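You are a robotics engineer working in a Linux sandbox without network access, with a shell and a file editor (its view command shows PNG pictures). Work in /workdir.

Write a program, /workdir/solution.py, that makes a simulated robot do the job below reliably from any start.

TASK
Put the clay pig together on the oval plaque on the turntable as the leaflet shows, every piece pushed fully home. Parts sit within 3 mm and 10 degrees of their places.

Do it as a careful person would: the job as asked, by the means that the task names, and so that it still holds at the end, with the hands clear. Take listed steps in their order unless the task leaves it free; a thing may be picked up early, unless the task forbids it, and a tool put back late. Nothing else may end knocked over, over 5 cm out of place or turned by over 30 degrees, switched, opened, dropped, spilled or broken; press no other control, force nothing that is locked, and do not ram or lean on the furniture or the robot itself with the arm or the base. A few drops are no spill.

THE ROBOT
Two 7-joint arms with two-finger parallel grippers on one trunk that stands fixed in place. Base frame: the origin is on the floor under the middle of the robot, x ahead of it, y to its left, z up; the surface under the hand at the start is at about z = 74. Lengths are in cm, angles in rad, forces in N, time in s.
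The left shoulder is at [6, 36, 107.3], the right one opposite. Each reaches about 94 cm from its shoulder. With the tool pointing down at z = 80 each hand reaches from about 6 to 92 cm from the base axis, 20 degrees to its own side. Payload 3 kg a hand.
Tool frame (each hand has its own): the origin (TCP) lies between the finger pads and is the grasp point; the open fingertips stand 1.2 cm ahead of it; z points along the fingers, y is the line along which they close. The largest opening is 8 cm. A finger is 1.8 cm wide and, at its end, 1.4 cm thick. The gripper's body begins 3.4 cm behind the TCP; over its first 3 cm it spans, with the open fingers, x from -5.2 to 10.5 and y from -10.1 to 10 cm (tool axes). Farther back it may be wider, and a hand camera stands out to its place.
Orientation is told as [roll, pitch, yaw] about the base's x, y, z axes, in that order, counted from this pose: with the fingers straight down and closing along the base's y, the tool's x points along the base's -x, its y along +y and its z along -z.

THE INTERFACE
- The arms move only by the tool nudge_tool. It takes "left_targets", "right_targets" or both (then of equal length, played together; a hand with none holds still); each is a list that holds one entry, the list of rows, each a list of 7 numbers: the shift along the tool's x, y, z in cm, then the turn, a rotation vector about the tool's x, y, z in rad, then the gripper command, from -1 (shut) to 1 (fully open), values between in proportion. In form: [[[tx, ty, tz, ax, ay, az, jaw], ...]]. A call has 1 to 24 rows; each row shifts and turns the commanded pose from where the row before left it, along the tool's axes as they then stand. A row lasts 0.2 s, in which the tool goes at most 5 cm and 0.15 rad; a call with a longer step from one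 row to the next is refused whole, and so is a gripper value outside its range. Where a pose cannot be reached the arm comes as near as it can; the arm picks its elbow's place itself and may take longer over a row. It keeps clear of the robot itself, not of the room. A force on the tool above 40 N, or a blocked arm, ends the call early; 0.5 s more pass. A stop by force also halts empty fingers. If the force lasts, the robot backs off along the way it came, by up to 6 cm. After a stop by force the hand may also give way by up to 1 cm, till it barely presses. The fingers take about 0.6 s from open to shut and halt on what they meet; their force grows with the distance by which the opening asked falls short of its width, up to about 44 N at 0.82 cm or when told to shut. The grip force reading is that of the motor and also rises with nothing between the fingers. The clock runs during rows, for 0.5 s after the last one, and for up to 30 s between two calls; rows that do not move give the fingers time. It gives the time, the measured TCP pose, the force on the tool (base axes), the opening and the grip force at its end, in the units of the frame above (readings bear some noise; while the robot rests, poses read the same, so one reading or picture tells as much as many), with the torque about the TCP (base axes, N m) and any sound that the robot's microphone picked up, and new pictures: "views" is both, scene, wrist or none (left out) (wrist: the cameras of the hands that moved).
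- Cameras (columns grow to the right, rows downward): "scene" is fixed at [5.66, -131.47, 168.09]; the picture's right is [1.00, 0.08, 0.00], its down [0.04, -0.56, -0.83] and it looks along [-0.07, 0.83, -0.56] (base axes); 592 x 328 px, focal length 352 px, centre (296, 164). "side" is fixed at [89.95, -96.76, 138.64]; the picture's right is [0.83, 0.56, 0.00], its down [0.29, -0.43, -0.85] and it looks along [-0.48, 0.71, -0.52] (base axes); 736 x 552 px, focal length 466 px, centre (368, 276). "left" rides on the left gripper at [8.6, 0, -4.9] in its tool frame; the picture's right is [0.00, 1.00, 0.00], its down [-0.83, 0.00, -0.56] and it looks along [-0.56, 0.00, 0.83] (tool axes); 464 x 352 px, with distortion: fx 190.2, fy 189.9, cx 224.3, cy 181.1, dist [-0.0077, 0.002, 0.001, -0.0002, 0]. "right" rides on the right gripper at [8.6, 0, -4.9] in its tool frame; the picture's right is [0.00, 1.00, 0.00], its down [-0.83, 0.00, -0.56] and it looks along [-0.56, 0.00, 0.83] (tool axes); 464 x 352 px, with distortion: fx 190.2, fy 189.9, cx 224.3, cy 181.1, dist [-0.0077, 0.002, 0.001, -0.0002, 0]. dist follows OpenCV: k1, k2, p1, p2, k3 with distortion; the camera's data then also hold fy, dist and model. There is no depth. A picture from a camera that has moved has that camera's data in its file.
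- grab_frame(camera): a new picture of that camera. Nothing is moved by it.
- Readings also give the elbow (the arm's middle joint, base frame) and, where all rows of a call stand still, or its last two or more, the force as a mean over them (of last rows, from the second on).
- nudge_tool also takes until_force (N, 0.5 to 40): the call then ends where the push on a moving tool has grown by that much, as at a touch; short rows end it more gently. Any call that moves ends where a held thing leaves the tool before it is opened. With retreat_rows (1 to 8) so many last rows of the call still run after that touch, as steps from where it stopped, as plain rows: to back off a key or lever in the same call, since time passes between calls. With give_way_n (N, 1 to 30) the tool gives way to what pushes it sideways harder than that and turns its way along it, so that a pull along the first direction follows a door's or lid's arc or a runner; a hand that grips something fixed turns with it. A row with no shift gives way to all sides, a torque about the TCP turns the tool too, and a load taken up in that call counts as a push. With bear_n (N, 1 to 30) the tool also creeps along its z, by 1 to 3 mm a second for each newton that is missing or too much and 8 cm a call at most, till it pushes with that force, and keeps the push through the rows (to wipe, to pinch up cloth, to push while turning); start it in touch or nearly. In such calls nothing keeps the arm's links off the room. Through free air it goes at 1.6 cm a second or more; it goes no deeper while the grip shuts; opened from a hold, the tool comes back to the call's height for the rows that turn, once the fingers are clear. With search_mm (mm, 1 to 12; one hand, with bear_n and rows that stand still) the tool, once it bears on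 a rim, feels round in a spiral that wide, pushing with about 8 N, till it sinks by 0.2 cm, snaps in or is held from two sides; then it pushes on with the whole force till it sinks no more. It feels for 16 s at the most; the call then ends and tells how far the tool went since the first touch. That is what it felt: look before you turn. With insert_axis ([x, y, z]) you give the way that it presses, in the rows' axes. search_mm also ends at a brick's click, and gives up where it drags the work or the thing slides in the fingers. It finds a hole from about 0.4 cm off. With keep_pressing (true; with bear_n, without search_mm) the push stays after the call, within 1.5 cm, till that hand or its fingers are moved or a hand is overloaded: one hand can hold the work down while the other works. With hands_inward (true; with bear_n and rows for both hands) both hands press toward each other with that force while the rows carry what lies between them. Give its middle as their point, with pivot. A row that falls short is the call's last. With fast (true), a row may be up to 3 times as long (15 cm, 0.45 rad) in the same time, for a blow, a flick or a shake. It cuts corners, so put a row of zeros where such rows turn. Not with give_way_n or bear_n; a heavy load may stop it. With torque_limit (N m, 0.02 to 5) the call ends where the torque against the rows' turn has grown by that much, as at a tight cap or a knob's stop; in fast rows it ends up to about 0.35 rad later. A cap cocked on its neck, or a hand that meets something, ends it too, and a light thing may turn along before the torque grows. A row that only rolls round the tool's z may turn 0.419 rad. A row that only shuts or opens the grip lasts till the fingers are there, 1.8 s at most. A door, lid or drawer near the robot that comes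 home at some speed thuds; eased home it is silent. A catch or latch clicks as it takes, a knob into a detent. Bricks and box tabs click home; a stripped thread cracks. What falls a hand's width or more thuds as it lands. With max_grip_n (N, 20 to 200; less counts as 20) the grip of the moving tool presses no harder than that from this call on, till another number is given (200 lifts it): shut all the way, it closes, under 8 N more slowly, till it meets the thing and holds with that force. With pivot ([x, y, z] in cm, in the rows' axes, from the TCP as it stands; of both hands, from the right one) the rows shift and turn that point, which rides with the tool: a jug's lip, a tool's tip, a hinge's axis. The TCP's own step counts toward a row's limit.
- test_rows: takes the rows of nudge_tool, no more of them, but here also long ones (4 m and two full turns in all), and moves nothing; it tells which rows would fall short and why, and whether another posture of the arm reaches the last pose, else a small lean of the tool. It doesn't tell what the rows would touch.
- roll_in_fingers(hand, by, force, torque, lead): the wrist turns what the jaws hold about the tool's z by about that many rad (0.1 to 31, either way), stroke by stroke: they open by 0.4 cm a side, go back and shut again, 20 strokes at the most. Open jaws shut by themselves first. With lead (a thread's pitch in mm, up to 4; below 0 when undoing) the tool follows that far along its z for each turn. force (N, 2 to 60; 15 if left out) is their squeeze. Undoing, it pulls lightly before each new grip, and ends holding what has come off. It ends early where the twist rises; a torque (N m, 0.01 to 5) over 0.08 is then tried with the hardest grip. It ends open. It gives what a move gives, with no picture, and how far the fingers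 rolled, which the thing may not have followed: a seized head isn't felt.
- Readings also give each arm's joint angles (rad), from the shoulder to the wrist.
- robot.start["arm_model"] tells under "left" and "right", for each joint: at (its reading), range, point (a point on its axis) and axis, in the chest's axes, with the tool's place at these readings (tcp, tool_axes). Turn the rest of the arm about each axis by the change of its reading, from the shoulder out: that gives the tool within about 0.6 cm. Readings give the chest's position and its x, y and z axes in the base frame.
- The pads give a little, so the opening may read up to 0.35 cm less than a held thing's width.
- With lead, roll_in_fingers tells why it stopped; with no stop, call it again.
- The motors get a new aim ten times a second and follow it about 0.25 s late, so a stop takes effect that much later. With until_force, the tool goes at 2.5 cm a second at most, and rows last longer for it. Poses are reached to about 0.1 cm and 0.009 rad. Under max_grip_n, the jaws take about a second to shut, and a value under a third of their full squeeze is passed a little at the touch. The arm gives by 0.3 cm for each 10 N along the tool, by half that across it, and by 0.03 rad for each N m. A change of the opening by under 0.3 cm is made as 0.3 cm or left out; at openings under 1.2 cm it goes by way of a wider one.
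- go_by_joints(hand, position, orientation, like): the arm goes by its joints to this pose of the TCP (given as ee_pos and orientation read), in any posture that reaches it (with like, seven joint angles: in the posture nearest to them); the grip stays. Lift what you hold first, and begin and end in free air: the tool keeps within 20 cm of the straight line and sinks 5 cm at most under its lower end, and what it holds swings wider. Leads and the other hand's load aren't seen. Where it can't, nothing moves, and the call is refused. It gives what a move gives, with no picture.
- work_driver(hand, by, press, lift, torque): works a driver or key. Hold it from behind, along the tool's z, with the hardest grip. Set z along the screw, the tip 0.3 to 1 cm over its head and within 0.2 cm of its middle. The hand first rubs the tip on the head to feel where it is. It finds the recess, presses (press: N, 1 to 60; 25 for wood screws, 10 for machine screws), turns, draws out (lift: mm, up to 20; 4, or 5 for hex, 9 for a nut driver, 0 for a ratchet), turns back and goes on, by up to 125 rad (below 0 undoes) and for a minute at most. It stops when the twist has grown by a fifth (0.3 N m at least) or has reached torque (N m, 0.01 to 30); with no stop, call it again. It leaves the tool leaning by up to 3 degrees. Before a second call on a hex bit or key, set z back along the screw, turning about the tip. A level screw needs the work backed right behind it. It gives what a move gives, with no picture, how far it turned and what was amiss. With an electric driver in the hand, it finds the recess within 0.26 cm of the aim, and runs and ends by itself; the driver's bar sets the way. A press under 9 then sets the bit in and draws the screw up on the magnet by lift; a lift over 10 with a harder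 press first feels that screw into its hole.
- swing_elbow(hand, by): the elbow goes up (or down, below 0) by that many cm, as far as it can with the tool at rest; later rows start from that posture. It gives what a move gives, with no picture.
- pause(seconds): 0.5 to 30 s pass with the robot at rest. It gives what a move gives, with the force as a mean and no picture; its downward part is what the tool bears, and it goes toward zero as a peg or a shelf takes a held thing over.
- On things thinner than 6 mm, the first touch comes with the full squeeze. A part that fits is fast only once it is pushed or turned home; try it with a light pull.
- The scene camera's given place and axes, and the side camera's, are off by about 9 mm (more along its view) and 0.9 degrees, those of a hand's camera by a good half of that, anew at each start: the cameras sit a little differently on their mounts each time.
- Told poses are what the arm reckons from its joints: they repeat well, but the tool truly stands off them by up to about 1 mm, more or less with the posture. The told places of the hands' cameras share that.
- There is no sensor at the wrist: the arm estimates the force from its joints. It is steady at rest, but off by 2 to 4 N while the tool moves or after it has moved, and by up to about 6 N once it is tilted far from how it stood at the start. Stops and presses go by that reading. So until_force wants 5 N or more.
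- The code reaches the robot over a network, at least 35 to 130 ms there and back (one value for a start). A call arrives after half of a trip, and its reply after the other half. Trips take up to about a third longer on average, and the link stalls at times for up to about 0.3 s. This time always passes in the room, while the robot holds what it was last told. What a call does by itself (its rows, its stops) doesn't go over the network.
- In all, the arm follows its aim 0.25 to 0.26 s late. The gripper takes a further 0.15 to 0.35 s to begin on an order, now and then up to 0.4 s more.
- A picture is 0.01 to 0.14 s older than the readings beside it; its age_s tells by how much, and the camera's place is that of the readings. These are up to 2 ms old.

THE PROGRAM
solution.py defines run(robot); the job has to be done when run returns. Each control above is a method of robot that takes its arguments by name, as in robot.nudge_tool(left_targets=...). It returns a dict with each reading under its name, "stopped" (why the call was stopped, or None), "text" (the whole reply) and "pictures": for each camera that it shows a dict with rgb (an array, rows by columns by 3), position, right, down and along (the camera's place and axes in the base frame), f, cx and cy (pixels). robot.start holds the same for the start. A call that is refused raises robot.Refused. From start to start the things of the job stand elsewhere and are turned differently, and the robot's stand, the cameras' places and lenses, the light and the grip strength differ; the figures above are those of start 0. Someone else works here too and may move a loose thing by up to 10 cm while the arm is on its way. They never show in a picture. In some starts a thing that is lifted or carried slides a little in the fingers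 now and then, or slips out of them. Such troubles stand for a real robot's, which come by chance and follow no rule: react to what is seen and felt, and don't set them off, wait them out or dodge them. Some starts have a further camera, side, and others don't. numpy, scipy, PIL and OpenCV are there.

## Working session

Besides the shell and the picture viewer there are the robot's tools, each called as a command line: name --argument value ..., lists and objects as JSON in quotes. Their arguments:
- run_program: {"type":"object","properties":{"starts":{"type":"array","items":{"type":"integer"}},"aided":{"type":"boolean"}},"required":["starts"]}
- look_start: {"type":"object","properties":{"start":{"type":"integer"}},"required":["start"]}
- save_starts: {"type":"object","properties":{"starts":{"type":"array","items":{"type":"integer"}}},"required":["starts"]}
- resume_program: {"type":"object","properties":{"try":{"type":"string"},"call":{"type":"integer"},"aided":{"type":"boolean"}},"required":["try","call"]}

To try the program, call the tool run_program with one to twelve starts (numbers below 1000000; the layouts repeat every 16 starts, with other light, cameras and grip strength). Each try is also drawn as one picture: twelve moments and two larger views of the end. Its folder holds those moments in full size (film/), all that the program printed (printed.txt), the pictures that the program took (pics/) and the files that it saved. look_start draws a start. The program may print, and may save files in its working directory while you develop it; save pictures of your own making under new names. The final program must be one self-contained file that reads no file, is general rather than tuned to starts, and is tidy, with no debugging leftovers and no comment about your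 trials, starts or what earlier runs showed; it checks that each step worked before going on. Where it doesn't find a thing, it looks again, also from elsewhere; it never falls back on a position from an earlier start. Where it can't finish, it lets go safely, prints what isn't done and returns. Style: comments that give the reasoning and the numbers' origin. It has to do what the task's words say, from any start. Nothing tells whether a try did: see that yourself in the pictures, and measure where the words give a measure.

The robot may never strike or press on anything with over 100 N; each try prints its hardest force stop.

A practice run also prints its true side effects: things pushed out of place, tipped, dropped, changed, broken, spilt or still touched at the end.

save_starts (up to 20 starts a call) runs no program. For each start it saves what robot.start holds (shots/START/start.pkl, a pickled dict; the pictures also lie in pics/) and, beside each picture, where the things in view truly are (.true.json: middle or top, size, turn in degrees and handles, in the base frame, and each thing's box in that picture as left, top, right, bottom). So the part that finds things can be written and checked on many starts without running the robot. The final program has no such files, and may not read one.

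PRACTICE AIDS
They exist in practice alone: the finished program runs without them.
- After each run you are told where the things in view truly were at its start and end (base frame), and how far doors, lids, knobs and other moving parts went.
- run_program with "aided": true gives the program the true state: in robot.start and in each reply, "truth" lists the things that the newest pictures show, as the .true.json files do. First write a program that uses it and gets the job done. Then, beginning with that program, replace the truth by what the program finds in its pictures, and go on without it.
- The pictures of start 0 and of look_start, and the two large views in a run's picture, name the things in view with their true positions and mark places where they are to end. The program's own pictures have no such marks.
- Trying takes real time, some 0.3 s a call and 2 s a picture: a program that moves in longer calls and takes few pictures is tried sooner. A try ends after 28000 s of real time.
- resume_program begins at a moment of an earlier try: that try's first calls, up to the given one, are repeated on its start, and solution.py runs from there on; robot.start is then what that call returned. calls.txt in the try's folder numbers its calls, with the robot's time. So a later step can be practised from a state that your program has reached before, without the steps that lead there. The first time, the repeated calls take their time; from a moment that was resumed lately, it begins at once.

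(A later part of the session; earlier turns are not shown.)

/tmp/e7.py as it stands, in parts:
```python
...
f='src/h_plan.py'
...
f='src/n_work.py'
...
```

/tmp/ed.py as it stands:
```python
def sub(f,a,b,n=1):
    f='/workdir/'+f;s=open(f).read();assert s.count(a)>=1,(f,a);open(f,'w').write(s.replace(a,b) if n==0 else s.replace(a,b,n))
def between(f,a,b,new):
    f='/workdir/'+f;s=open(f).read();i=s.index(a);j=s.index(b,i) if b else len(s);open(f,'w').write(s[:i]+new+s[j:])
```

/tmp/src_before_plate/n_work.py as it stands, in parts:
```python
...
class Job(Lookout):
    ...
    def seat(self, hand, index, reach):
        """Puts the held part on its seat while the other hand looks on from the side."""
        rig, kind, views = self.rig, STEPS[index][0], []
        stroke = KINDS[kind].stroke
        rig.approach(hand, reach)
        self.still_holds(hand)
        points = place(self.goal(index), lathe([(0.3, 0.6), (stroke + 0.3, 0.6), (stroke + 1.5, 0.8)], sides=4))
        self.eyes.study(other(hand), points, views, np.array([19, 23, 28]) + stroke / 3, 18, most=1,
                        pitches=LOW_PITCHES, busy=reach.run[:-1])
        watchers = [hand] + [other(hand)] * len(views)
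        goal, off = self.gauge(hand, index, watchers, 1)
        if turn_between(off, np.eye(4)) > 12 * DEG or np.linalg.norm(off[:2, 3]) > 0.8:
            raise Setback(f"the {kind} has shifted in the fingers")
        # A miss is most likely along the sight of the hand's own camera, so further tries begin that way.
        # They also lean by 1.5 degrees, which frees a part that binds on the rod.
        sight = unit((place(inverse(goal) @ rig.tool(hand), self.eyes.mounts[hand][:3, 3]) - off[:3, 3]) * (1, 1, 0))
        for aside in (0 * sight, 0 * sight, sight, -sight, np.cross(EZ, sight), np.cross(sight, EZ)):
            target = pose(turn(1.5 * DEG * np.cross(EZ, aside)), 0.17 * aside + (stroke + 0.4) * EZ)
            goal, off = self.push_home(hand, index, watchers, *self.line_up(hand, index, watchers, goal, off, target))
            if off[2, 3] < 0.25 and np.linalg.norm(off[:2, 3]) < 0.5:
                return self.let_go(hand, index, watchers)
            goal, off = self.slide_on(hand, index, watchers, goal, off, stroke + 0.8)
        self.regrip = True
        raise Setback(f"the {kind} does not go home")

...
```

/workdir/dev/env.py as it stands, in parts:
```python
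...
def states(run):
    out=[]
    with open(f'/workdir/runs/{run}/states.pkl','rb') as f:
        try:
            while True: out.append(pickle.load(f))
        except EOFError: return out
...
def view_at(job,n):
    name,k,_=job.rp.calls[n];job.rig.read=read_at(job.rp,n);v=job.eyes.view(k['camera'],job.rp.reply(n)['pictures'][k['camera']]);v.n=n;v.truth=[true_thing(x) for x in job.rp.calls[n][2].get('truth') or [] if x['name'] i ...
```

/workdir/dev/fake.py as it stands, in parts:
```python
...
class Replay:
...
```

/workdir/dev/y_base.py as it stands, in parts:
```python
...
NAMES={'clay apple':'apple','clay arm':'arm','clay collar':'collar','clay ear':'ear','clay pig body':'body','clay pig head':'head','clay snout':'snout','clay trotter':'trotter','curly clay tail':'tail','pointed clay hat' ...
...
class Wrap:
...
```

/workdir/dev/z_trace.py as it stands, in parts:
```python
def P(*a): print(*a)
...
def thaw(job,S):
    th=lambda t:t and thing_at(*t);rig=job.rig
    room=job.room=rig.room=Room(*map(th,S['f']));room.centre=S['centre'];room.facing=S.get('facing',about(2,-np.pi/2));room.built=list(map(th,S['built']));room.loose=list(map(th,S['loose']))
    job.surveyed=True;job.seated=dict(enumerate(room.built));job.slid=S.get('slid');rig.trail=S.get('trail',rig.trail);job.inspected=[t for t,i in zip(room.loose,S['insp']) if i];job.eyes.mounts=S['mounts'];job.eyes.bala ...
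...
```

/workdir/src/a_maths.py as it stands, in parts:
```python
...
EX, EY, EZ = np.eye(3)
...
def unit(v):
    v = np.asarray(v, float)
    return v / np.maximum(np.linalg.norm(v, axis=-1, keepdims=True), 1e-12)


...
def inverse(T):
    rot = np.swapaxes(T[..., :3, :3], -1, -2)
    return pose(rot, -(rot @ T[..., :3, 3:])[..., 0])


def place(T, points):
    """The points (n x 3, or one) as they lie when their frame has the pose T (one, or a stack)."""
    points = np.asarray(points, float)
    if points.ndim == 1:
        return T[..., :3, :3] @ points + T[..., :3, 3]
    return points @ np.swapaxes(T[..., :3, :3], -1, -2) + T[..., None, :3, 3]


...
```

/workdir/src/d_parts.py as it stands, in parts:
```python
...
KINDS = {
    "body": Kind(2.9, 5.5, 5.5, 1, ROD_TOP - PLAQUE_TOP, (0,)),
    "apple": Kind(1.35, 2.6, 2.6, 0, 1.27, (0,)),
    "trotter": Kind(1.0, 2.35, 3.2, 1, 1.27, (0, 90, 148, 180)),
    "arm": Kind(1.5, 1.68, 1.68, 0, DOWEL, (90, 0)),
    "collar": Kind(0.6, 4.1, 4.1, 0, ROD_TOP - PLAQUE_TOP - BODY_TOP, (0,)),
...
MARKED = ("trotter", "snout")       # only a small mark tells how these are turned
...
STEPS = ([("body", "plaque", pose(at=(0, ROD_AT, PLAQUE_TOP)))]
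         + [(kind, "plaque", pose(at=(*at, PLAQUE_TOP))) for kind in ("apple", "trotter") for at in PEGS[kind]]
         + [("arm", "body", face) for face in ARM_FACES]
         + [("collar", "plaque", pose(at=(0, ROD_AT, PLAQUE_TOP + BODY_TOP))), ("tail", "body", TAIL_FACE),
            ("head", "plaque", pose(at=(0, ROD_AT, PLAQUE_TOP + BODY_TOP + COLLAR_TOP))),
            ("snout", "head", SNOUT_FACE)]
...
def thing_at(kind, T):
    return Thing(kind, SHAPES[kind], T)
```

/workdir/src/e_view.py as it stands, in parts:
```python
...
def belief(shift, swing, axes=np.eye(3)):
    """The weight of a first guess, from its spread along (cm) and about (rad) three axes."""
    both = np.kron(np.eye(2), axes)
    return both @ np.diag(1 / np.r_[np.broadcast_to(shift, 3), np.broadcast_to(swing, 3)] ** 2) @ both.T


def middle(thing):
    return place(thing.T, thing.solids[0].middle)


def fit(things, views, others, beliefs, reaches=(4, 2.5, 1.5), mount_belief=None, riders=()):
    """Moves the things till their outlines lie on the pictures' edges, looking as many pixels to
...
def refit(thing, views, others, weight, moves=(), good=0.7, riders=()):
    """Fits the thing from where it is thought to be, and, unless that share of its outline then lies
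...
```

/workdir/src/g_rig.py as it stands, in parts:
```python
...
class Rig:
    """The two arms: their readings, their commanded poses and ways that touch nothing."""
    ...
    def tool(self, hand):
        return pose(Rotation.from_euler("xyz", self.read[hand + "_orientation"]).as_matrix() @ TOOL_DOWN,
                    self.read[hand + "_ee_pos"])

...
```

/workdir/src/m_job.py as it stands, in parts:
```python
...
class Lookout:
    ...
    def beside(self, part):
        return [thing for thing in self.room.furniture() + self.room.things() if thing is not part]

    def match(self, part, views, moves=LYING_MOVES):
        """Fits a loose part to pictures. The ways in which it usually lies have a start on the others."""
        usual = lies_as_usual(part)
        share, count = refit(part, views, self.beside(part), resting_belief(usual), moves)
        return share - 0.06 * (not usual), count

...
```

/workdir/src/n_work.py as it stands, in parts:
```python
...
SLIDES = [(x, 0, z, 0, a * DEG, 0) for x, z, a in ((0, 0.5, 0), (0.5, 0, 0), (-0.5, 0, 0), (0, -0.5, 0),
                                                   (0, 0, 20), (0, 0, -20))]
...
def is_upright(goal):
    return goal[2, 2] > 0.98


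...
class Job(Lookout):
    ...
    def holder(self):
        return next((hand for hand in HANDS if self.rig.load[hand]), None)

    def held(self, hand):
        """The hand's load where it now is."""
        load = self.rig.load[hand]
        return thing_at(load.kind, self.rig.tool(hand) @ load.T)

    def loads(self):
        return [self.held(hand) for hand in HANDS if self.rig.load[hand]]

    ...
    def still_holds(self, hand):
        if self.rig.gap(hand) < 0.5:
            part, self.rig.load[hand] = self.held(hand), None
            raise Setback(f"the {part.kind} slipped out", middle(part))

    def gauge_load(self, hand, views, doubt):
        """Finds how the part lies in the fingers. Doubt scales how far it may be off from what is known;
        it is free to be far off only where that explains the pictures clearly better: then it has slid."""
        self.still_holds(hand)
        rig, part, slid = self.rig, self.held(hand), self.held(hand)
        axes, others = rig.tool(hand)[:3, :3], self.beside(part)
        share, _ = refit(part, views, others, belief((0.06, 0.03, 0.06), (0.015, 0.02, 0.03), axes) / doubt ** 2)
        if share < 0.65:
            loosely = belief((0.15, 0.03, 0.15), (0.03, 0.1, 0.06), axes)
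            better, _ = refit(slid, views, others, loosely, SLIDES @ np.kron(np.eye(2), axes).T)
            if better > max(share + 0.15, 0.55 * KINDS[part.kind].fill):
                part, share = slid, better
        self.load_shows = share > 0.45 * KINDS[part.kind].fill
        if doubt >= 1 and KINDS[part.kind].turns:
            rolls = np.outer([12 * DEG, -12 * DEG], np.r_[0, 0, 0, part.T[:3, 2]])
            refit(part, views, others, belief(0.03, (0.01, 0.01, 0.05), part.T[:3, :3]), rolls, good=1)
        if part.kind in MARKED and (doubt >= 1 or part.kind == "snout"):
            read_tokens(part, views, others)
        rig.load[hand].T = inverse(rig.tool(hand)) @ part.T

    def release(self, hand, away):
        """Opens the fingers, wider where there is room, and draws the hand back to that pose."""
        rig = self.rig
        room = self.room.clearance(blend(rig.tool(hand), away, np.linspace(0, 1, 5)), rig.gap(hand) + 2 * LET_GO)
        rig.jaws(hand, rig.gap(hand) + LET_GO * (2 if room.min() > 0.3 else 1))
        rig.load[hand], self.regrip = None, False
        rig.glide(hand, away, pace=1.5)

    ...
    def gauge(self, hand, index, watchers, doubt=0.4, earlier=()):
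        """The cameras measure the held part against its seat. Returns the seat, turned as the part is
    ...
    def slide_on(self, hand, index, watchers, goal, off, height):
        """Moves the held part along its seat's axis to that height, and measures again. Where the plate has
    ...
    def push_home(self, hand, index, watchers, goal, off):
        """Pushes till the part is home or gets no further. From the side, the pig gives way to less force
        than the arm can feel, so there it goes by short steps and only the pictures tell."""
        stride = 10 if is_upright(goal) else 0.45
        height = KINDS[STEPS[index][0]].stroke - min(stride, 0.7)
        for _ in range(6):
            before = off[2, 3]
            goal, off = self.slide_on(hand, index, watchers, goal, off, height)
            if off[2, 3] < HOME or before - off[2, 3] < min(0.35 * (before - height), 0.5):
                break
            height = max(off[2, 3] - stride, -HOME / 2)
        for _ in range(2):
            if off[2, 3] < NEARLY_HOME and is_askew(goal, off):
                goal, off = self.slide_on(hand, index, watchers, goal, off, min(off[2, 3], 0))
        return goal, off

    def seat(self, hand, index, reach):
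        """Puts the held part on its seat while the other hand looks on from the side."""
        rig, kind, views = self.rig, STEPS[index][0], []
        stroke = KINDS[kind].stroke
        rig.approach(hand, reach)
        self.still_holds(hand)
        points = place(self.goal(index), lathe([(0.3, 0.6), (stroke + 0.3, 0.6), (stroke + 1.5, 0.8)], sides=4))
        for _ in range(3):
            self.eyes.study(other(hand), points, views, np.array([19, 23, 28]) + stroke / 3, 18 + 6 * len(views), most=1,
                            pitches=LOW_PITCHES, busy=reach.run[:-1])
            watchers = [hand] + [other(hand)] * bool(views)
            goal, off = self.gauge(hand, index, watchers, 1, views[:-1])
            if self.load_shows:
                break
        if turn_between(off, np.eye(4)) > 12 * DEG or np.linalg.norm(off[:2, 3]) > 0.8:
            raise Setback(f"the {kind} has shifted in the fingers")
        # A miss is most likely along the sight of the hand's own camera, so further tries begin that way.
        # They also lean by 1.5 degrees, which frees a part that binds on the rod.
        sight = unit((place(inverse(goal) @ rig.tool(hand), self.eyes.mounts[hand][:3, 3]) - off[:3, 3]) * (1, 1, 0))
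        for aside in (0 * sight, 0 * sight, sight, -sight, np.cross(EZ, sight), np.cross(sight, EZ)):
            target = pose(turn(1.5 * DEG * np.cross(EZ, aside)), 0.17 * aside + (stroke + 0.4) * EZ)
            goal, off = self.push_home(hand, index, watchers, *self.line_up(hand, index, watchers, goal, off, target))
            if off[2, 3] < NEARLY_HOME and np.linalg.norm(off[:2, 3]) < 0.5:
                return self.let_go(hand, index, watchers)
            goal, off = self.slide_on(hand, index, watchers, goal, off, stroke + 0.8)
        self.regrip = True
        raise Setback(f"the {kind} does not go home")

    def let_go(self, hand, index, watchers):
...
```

```bash
cd /workdir && export OPENBLAS_NUM_THREADS=1 && grep -n "class Replay" -A22 dev/*.py | cut -d- -f3- | cut -c1-200 | head -30; cat > dev/mk_cases.py <<'EOF'
# caches the entry gauges (two cameras, first after plan_seat) of aided runs
exec(open('/workdir/dev/env.py').read())
out=[]
for d in sorted(glob.glob('/workdir/runs/02[457]_start*')):
    run=d.split('/')[-1];L=open(d+'/log.txt').read().split('\n');n=0;arm=False;ns=[]
    for l in L:
        s=l.strip()
        if s.startswith('#'): n=int(s[1:].split()[0])
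        elif s.startswith('plan_seat') and 'None' not in s: arm=True
        elif arm and s.startswith('OFF'): arm=False;ns.append(n)
    S=states(run);rp=Replay(run)
    for n in ns:
        c=[s for s in S if s[1]=='load' and s[0]>=n]
        if not c: continue
        m,_,st=c[0]
        if m>n+3 or rp.calls[m][0]!='grab_frame' or rp.calls[m-1][0]!='grab_frame': continue
        kind=[l for l in st['load'].values() if l][0][0];tr=[t for k in(m-1,m) for t in rp.calls[k][2].get('truth') or [] if NAMES.get(t['name'])==kind]
        if not tr: continue
        out.append((run,m,kind,st,tr))
pickle.dump(out,open('/tmp/cases.pkl','wb'));P(len(out),collections.Counter(c[2] for c in out))
EOF
python3 dev/mk_cases.py
```

```text
dev/fake.py:29:class Replay:
    "plays a run's tape back"
    offline=True
    class Refused(Exception): pass
    def __init__(s,run,upto=10**9):
        s.dir=f'/workdir/runs/{run}';s.calls=[];s.n=0;s.upto=upto;s.off=[]
        with open(s.dir+'/tape.pkl','rb') as f:
            try:
                while True: s.calls.append(pickle.load(f))
            except EOFError: pass
        names=sorted({f.split('/')[-1].split('_')[0] for f in glob.glob(s.dir+'/pics/*.png')},key=int)
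        s.names=dict(zip([n for n,c in enumerate(s.calls) if c[2]['pictures']],names))
        s.start=s.reply(0)
    def reply(s,n):
        r=dict(s.calls[n][2]);r['pictures']={c:{**p,'rgb':cv2.imread(f'{s.dir}/pics/{s.names[n]}_{c}.png')[:,:,::-1]} for c,p in r['pictures'].items()};return r
    def __getattr__(s,name):
        def f(**k):
            s.n+=1
            if s.n>=len(s.calls) or s.n>s.upto or s.calls[s.n][0]!=name: raise End(s.n,name,k)
            return s.reply(s.n)
        return f
333 Counter({'trotter': 52, 'arm': 52, 'ear': 49, 'tail': 27, 'snout': 27, 'body': 26, 'apple': 26, 'collar': 26, 'head': 25, 'hat': 23})
```

```bash
cd /workdir && export OPENBLAS_NUM_THREADS=1 && cat > dev/t_entry.py <<'EOF'
# t_entry [kinds] : entry gauges against the truth
exec(open('/workdir/dev/env.py').read())
C=pickle.load(open('/tmp/cases.pkl','rb'));RP={}
def build(c):
    run,m,kind,st,tr=c
    if run not in RP: RP.clear();rp=Replay(run);RP[run]=(rp,Job(Rig(Wrap(rp))))
    rp,job=RP[run];thaw(job,pickle.loads(pickle.dumps(st)));job.rp=rp;V=[view_at(job,k) for k in(m-1,m)];return job,job.holder(),V
def miss(job,hand,tr):
    p=job.held(hand);t=min(tr,key=lambda t:np.linalg.norm(t['centre']-middle(p)));zc=t['size'][2]/2-(1.2 if p.kind in('arm','ear','snout','tail','hat') else 0)
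    return (place(p.T,zc*EZ)-t['centre'])*10
def shares(job,hand,V):
    p=job.held(hand);return [fit([thing_at(p.kind,p.T)],[v],job.beside(p),[belief(.001,.0001)],(1.5,))[0] for v in V]
if __name__=='__main__':
    for c in C:
        if sys.argv[1:] and c[2] not in sys.argv[1:]: continue
        job,hand,V=build(c);e0=miss(job,hand,c[4]);t=time.process_time();job.gauge_load(hand,V,1);t=time.process_time()-t;e=miss(job,hand,c[4])
        P(c[0][:3],c[0][9:],c[1],c[2],f'{np.linalg.norm(e0):.1f} {np.linalg.norm(e):.1f}',job.load_shows,' '.join(f'{a/(b+5):.2f}/{b:.0f}' for a,b in shares(job,hand,V)),f'{t:.1f}s',flush=True)
EOF
python3 dev/t_entry.py > /tmp/entry0.txt; awk '$6>2.2 || $7=="False" || $5>4' /tmp/entry0.txt; python3 - <<'EOF'
import numpy as np,collections
R=collections.defaultdict(list)
for l in open('/tmp/entry0.txt'):
    w=l.split();R[w[3]].append([float(w[5]),*map(float,w[7].split('/')),*map(float,w[8].split('/'))])
for k,v in R.items():
    v=np.array(v);print(k,'err',np.percentile(v[:,0],[50,90]).round(1),'own',np.percentile(v[:,1],[0,10,50]).round(2),'other',np.percentile(v[:,3],[0,5,10,50]).round(2),'n',np.percentile(v[:,4],[0,10,50]))
EOF
```

```text
Traceback (most recent call last):
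  File "/workdir/dev/t_entry.py", line 17, in <module>
    P(c[0][:3],c[0][9:],c[1],c[2],f'{np.linalg.norm(e0):.1f} {np.linalg.norm(e):.1f}',job.load_shows,' '.join(f'{a/(b+5):.2f}/{b:.0f}' for a,b in shares(job,hand,V)),f'{t:.1f}s',flush=True)
    ~^^^^^^^^^^^^^^^^^^^^^^^^^^^^^^^^^^^^^^^^^^^^^^^^^^^^^^^^^^^^^^^^^^^^^^^^^^^^^^^^^^^^^^^^^^^^^^^^^^^^^^^^^^^^^^^^^^^^^^^^^^^^^^^^^^^^^^^^^^^^^^^^^^^^^^^^^^^^^^^^^^^^^^^^^^^^^^^^^^^^^^^^
TypeError: P() got an unexpected keyword argument 'flush'
```

```bash
cd /workdir && export OPENBLAS_NUM_THREADS=1 && sed -i 's/,flush=True)/)/' dev/t_entry.py && cat > dev/s_entry.py <<'EOF'
import numpy as np,collections,sys
R=collections.defaultdict(list)
for l in open(sys.argv[1]):
    w=l.split();R[w[3]].append([float(w[5]),*map(float,w[7].split('/')),*map(float,w[8].split('/'))])
    if float(w[5])>2.2 or w[6]=='False' or float(w[4])>4: print(l.strip())
for k,v in R.items():
    v=np.array(v);print(k,'err',np.percentile(v[:,0],[50,90]).round(1),'own',np.percentile(v[:,1],[0,10,50]).round(2),'other',np.percentile(v[:,3],[0,5,10,50]).round(2),'n',np.percentile(v[:,4],[0,10,50]))
EOF
time python3 dev/t_entry.py > /tmp/entry0.txt; python3 dev/s_entry.py /tmp/entry0.txt
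```

```text
024 48 150 trotter 2.1 2.4 True 0.80/54 0.36/17 0.2s
024 48 287 arm 3.8 2.8 False 0.45/37 0.31/31 0.3s
024 59 417 tail 1.7 1.5 False 0.06/61 0.63/39 0.3s
024 60 671 hat 4.1 3.5 True 0.72/71 0.49/33 0.1s
024 63 300 arm 0.9 0.8 False 0.31/6 0.54/13 0.3s
024 63 554 ear 2.7 2.0 False 0.16/39 0.24/12 0.5s
025 65 228 trotter 4.2 0.8 True 0.84/59 0.73/23 0.3s
025 65 358 collar 3.4 2.6 True 0.81/116 0.57/44 0.0s
025 75 573 ear 0.7 0.7 False 0.00/0 0.38/15 0.4s
025 78 529 ear 3.9 3.8 False 0.17/19 0.17/14 0.4s
027 69 98 apple 3.4 2.8 True 0.82/64 0.40/34 0.1s
027 70 192 trotter 2.6 2.8 True 0.73/55 0.72/29 0.2s
027 72 330 collar 3.8 3.0 True 0.84/117 0.46/36 0.1s
027 72 368 tail 9.0 9.4 True 0.57/61 0.13/30 0.3s
027 74 65 body 4.1 2.0 True 0.75/171 0.71/91 0.4s
027 76 181 trotter 4.1 0.6 True 0.80/59 0.63/31 0.4s
027 76 318 collar 3.5 2.5 True 0.76/122 0.59/44 0.0s
027 77 613 ear 5.3 1.3 True 0.83/58 0.34/18 0.4s
027 81 612 ear 1.1 1.0 False 0.15/14 0.56/17 0.3s
body err [0.8 1.4] own [0.47 0.55 0.64] other [0.45 0.54 0.55 0.68] n [61.  67.5 74. ]
apple err [0.8 1.6] own [0.54 0.65 0.78] other [0.4  0.55 0.6  0.7 ] n [25.  25.5 28.5]
trotter err [0.8 1.5] own [0.39 0.72 0.81] other [0.32 0.37 0.41 0.66] n [16. 16. 24.]
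arm err [0.7 1.2] own [0.23 0.35 0.76] other [0.19 0.29 0.32 0.55] n [ 5.  11.  23.5]
collar err [0.8 2. ] own [0.55 0.64 0.76] other [0.46 0.57 0.6  0.68] n [33.  39.5 43. ]
tail err [1.  2.1] own [0.06 0.53 0.7 ] other [0.13 0.2  0.32 0.48] n [ 1.  19.6 33. ]
head err [1.  1.6] own [0.63 0.64 0.76] other [0.6  0.62 0.64 0.72] n [58.  64.8 77. ]
snout err [0.7 1. ] own [0.46 0.65 0.73] other [0.39 0.47 0.51 0.66] n [16.  26.8 41. ]
ear err [0.8 1.7] own [0.   0.17 0.67] other [0.17 0.24 0.32 0.56] n [ 3.  13.6 26. ]
hat err [0.7 1.4] own [0.6  0.7  0.79] other [0.4  0.46 0.49 0.68] n [27. 29. 32.]
real	1m38.745s
user	1m37.788s
sys	0m0.310s
```

```bash
cd /workdir && cat > /tmp/p.py <<'EOF'
import glob,re,collections
R=collections.defaultdict(list)
for d in sorted(glob.glob('/workdir/runs/02[3457]_start*')):
    seq=[];kind=None
    def flush():
        if seq and kind in('arm','tail','snout','ear'): R[kind].append((d[-9:].replace('_start',':'),list(seq)))
        seq.clear()
    for l in open(d+'/log.txt'):
        s=l.strip()
        if s.startswith('== '): flush();kind=s.split()[3]
        elif s.startswith('OFF'): seq.append(float(re.match(r'OFF \[(.*?)\]',s)[1].split()[2]))
    flush()
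for k,v in R.items():
    first=[];
    for d,seq in v:
        for i in range(1,len(seq)):
            if seq[i-1]>14.3 and seq[i]<14.3:
                j=i
                while j+1<len(seq) and seq[j+1]<14.3: j+=1
                first.append((seq[i],seq[j]<2.5,d,seq[i:j+1]))
    print(k,len(v),len(first),'ok',sum(f[1] for f in first))
    print('  slow first but ok',[(f[2],f[3]) for f in first if f[1] and f[0]>9.6])
    print('  failed',[(f[2],f[3]) for f in first if not f[1]])
EOF
python3 /tmp/p.py | cut -c1-1500
```

```text
arm 60 61 ok 60
  slow first but ok [('23:3', [9.7, 3.9, 0.0]), ('23:5', [10.4, 5.1, 0.7, 0.7]), ('4:54', [9.7, 4.7, -0.2]), ('4:58', [10.2, 4.0, -0.1]), ('4:59', [10.2, 4.2, 0.7, -0.5]), ('4:62', [10.1, 4.2, 0.3]), ('7:71', [9.8, 4.2, -0.1]), ('7:72', [9.7, 3.8, 0.2]), ('7:74', [9.8, 6.0, 1.4, -0.5]), ('7:74', [10.6, 4.1, 2.3, 0.5])]
  failed [('23:8', [11.1, 9.9])]
tail 29 33 ok 27
  slow first but ok []
  failed [('7:72', [12.9]), ('7:72', [12.9, 12.7]), ('7:72', [13.0, 12.9]), ('7:72', [12.3, 12.3]), ('7:72', [12.8, 12.8]), ('7:72', [12.7, 12.7])]
snout 27 25 ok 25
  slow first but ok []
  failed []
ear 49 58 ok 48
  slow first but ok []
  failed [('4:63', [10.5, 10.9]), ('5:78', [8.7, 4.2, 3.3]), ('5:78', [8.2, 3.6, 3.6]), ('5:78', [7.7, 3.8, 3.2]), ('5:78', [9.2, 4.4, 3.4]), ('5:78', [8.3, 3.6, 3.1]), ('5:78', [12.9]), ('5:78', [9.2, 4.6, 3.8]), ('5:78', [8.0, 3.8, 3.5]), ('5:78', [8.8, 3.8, 3.8])]
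```

```bash
cd /workdir && export OPENBLAS_NUM_THREADS=1 && cat > /tmp/e.py <<'EOF'
exec(open('/workdir/dev/ed.py').read())
W='src/n_work.py'
between(W,'        self.still_holds(hand)\n        rig, part, slid =','        if part.kind in MARKED and (doubt','''        self.still_holds(hand)
        rig, part = self.rig, self.held(hand)
        axes, others, fill = rig.tool(hand)[:3, :3], self.beside(part), KINDS[part.kind].fill
        across = len(views) < 2 or self.place_along_sight(part, views, others)
        slid = thing_at(part.kind, part.T)
        share, _ = refit(part, views, others, belief((0.06, 0.03, 0.06), (0.015, 0.02, 0.03), axes) / doubt ** 2)
        if share < 0.65:
            loosely = belief((0.15, 0.03, 0.15), (0.03, 0.1, 0.06), axes)
            better, _ = refit(slid, views, others, loosely, SLIDES @ np.kron(np.eye(2), axes).T)
            if better > max(share + 0.15, 0.55 * fill):
                part, share = slid, better
        self.load_shows = across and share > 0.45 * fill
        if doubt >= 1 and KINDS[part.kind].turns:
            refit(part, views, others, belief(0.03, (0.01, 0.01, 0.05), part.T[:3, :3]))
''')
sub(W,'''    def release(self, hand, away):''','''    def place_along_sight(self, part, views, others):
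        """The hand's own picture, the first, cannot show a slide along its sight, so the other ones have to.
        Tells whether they bear the part out, where it was or else where it has been put."""
        seen, least = thing_at(part.kind, part.T), 0.25 * KINDS[part.kind].fill
        share, count = refit(seen, views[1:], others, belief(0.1, 0.02))
        if share > least or count < 15:
            return True
        moves = np.outer(np.linspace(-1.2, 1.2, 9), np.r_[unit(middle(part) - views[0].T[:3, 3]), 0, 0, 0])
        seen.T = part.T
        better, _ = refit(seen, views[1:], others, belief(0.1, 0.02), moves)
        part.T = seen.T if better > share + least else part.T
        return better > share + least

    def release(self, hand, away):''')
sub(W,'''        stride = 10 if is_upright(goal) else 0.45
        height = KINDS[STEPS[index][0]].stroke - min(stride, 0.7)
        for _ in range(6):
            before = off[2, 3]
''','''        stroke, stride = KINDS[STEPS[index][0]].stroke, 10 if is_upright(goal) else 0.45
        height = stroke - min(stride, 0.7)
        for _ in range(6):
            before = min(off[2, 3], stroke + 0.15)
''')
sub(W,'''        sight = unit((place(inverse(goal) @ rig.tool(hand), self.eyes.mounts[hand][:3, 3]) - off[:3, 3]) * (1, 1, 0))
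''','''        sight = unit((place(inverse(goal) @ rig.tool(hand), self.eyes.mounts[hand][:3, 3]) - off[:3, 3]) * (1, 1, 0))
        stood = self.room.plaque.T[:3, 3]
''')
sub(W,'''            goal, off = self.slide_on(hand, index, watchers, goal, off, stroke + 0.8)
''','''            goal, off = self.slide_on(hand, index, watchers, goal, off, stroke + 0.8)
            if np.linalg.norm(self.room.plaque.T[:3, 3] - stood) > 1.2:     # each miss shoves the pig on
                break
''')
EOF
cat dev/ed.py; python3 /tmp/e.py && sed -n '/def gauge_load/,/def release/p' src/n_work.py; time python3 dev/t_entry.py > /tmp/entry1.txt; python3 dev/s_entry.py /tmp/entry1.txt
```

```text
def sub(f,a,b,n=1):
    f='/workdir/'+f;s=open(f).read();assert s.count(a)>=1,(f,a);open(f,'w').write(s.replace(a,b) if n==0 else s.replace(a,b,n))
def between(f,a,b,new):
    f='/workdir/'+f;s=open(f).read();i=s.index(a);j=s.index(b,i) if b else len(s);open(f,'w').write(s[:i]+new+s[j:])
    def gauge_load(self, hand, views, doubt):
        """Finds how the part lies in the fingers. Doubt scales how far it may be off from what is known;
        it is free to be far off only where that explains the pictures clearly better: then it has slid."""
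        self.still_holds(hand)
        rig, part = self.rig, self.held(hand)
        axes, others, fill = rig.tool(hand)[:3, :3], self.beside(part), KINDS[part.kind].fill
        across = len(views) < 2 or self.place_along_sight(part, views, others)
        slid = thing_at(part.kind, part.T)
        share, _ = refit(part, views, others, belief((0.06, 0.03, 0.06), (0.015, 0.02, 0.03), axes) / doubt ** 2)
        if share < 0.65:
            loosely = belief((0.15, 0.03, 0.15), (0.03, 0.1, 0.06), axes)
            better, _ = refit(slid, views, others, loosely, SLIDES @ np.kron(np.eye(2), axes).T)
            if better > max(share + 0.15, 0.55 * fill):
                part, share = slid, better
        self.load_shows = across and share > 0.45 * fill
        if doubt >= 1 and KINDS[part.kind].turns:
            refit(part, views, others, belief(0.03, (0.01, 0.01, 0.05), part.T[:3, :3]))
        if part.kind in MARKED and (doubt >= 1 or part.kind == "snout"):
            read_tokens(part, views, others)
        rig.load[hand].T = inverse(rig.tool(hand)) @ part.T

    def place_along_sight(self, part, views, others):
        """The hand's own picture, the first, cannot show a slide along its sight, so the other ones have to.
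        Tells whether they bear the part out, where it was or else where it has been put."""
        seen, least = thing_at(part.kind, part.T), 0.25 * KINDS[part.kind].fill
        share, count = refit(seen, views[1:], others, belief(0.1, 0.02))
        if share > least or count < 15:
            return True
        moves = np.outer(np.linspace(-1.2, 1.2, 9), np.r_[unit(middle(part) - views[0].T[:3, 3]), 0, 0, 0])
        seen.T = part.T
        better, _ = refit(seen, views[1:], others, belief(0.1, 0.02), moves)
        part.T = seen.T if better > share + least else part.T
        return better > share + least

    def release(self, hand, away):
024 48 150 trotter 2.1 2.4 True 0.80/54 0.36/17 0.1s
024 48 287 arm 3.8 2.8 False 0.45/37 0.31/31 0.3s
024 59 417 tail 1.7 1.5 False 0.06/61 0.63/39 0.3s
024 60 671 hat 4.1 3.5 True 0.72/71 0.49/33 0.2s
024 63 300 arm 0.9 0.8 False 0.31/6 0.54/13 0.3s
024 63 554 ear 2.7 2.0 False 0.11/40 0.14/13 0.3s
025 65 228 trotter 4.2 0.8 True 0.84/59 0.73/23 0.4s
025 65 358 collar 3.4 2.6 True 0.81/116 0.57/44 0.1s
025 75 573 ear 0.7 0.7 False 0.00/0 0.38/15 0.4s
025 78 529 ear 3.9 3.8 False 0.17/19 0.17/14 0.4s
027 69 98 apple 3.4 2.8 True 0.82/64 0.40/34 0.1s
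027 70 192 trotter 2.6 2.8 True 0.73/55 0.72/29 0.1s
027 71 138 trotter 3.3 1.0 False 0.85/62 0.44/16 0.6s
027 72 330 collar 3.8 3.0 True 0.84/117 0.46/36 0.1s
027 72 368 tail 9.0 0.2 True 0.50/71 0.69/31 0.5s
027 74 65 body 4.1 2.0 True 0.75/171 0.71/91 0.2s
027 76 181 trotter 4.1 0.6 True 0.80/59 0.63/31 0.3s
027 76 318 collar 3.5 2.5 True 0.76/122 0.59/44 0.1s
027 77 613 ear 5.3 1.3 True 0.83/58 0.34/18 0.4s
027 81 612 ear 1.1 1.0 False 0.15/14 0.56/17 0.3s
body err [0.8 1.4] own [0.47 0.55 0.64] other [0.45 0.54 0.55 0.68] n [61.  67.5 74. ]
apple err [0.8 1.6] own [0.54 0.65 0.78] other [0.4  0.55 0.6  0.7 ] n [25.  25.5 28.5]
trotter err [0.8 1.5] own [0.39 0.72 0.81] other [0.32 0.37 0.41 0.66] n [16. 16. 24.]
arm err [0.7 1.2] own [0.23 0.35 0.76] other [0.19 0.29 0.32 0.55] n [ 5.  11.  23.5]
collar err [0.8 2. ] own [0.55 0.64 0.76] other [0.46 0.57 0.6  0.68] n [33.  39.5 43. ]
tail err [1. 2.] own [0.06 0.48 0.7 ] other [0.15 0.32 0.35 0.5 ] n [ 1.  19.6 33. ]
head err [1.  1.6] own [0.63 0.64 0.76] other [0.6  0.62 0.64 0.72] n [58.  64.8 77. ]
snout err [0.7 1. ] own [0.46 0.65 0.73] other [0.39 0.47 0.51 0.66] n [16.  26.8 41. ]
ear err [0.8 1.7] own [0.   0.17 0.67] other [0.14 0.22 0.32 0.56] n [ 3.  13.8 26. ]
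hat err [0.7 1.4] own [0.6  0.7  0.79] other [0.4  0.46 0.49 0.68] n [27. 29. 32.]
real	1m28.201s
user	1m27.525s
sys	0m0.335s
```

```bash
cd /workdir && export OPENBLAS_NUM_THREADS=1 && cat > /tmp/e.py <<'EOF'
exec(open('/workdir/dev/ed.py').read())
W='src/n_work.py'
sub(W,'across = len(views) < 2 or self.place','across = doubt < 1 or len(views) < 2 or self.place')
sub(W,'''            goal, off = self.slide_on(hand, index, watchers, goal, off, stroke + 0.8)
            if np.linalg.norm(self.room.plaque.T[:3, 3] - stood) > 1.2:     # each miss shoves the pig on
                break
''','''            self.slide_on(hand, index, watchers, goal, off, stroke + 0.8)
            goal, off = self.gauge(hand, index, watchers, 1, views[:-1])
            if np.linalg.norm(self.room.plaque.T[:3, 3] - stood) > 1.2:     # each miss shoves the pig on
                break
''')
EOF
python3 /tmp/e.py; sed -n '/def seat(self/,/def let_go/p' src/n_work.py | tail -16; cat dev/e11.py; cat build_x
```

```text
        # They also lean by 1.5 degrees, which frees a part that binds on the rod.
        sight = unit((place(inverse(goal) @ rig.tool(hand), self.eyes.mounts[hand][:3, 3]) - off[:3, 3]) * (1, 1, 0))
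        stood = self.room.plaque.T[:3, 3]
        for aside in (0 * sight, 0 * sight, sight, -sight, np.cross(EZ, sight), np.cross(sight, EZ)):
            target = pose(turn(1.5 * DEG * np.cross(EZ, aside)), 0.17 * aside + (stroke + 0.4) * EZ)
            goal, off = self.push_home(hand, index, watchers, *self.line_up(hand, index, watchers, goal, off, target))
            if off[2, 3] < NEARLY_HOME and np.linalg.norm(off[:2, 3]) < 0.5:
                return self.let_go(hand, index, watchers)
            self.slide_on(hand, index, watchers, goal, off, stroke + 0.8)
            goal, off = self.gauge(hand, index, watchers, 1, views[:-1])
            if np.linalg.norm(self.room.plaque.T[:3, 3] - stood) > 1.2:     # each miss shoves the pig on
                break
        self.regrip = True
        raise Setback(f"the {kind} does not go home")

    def let_go(self, hand, index, watchers):
def run(robot):
    import traceback
    job=start_job(robot)
    try: job.work()
    except Exception: P(traceback.format_exc())
    try: job.finish()
    except Exception: P(traceback.format_exc())
    P('FINAL',' | '.join(f'{p.kind} '+true_off(job,p,i)[5:] for i,p in job.seated.items()))
    P('END',len(job.room.built),job.rig.read['t'],time.process_time())
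#!/bin/bash
cd /workdir; cat src/[a-w]_*.py dev/y_base.py dev/z_trace.py dev/$1.py > solution.py
```

```bash
cd /workdir && export OPENBLAS_NUM_THREADS=1 && cat > /tmp/e.py <<'EOF'
exec(open('/workdir/dev/ed.py').read())
W='src/n_work.py'
sub(W,'''            goal, off = self.gauge(hand, index, watchers, 1, views[:-1])
            if np.linalg.norm(self.room''','''            goal, off = self.gauge(hand, index, watchers, 1)
            if np.linalg.norm(self.room''')
EOF
python3 /tmp/e.py; cp -r src bak/src_028; ./build_x e11; python3 -c "import ast;ast.parse(open('solution.py').read())"
```

```text
(no output)
```

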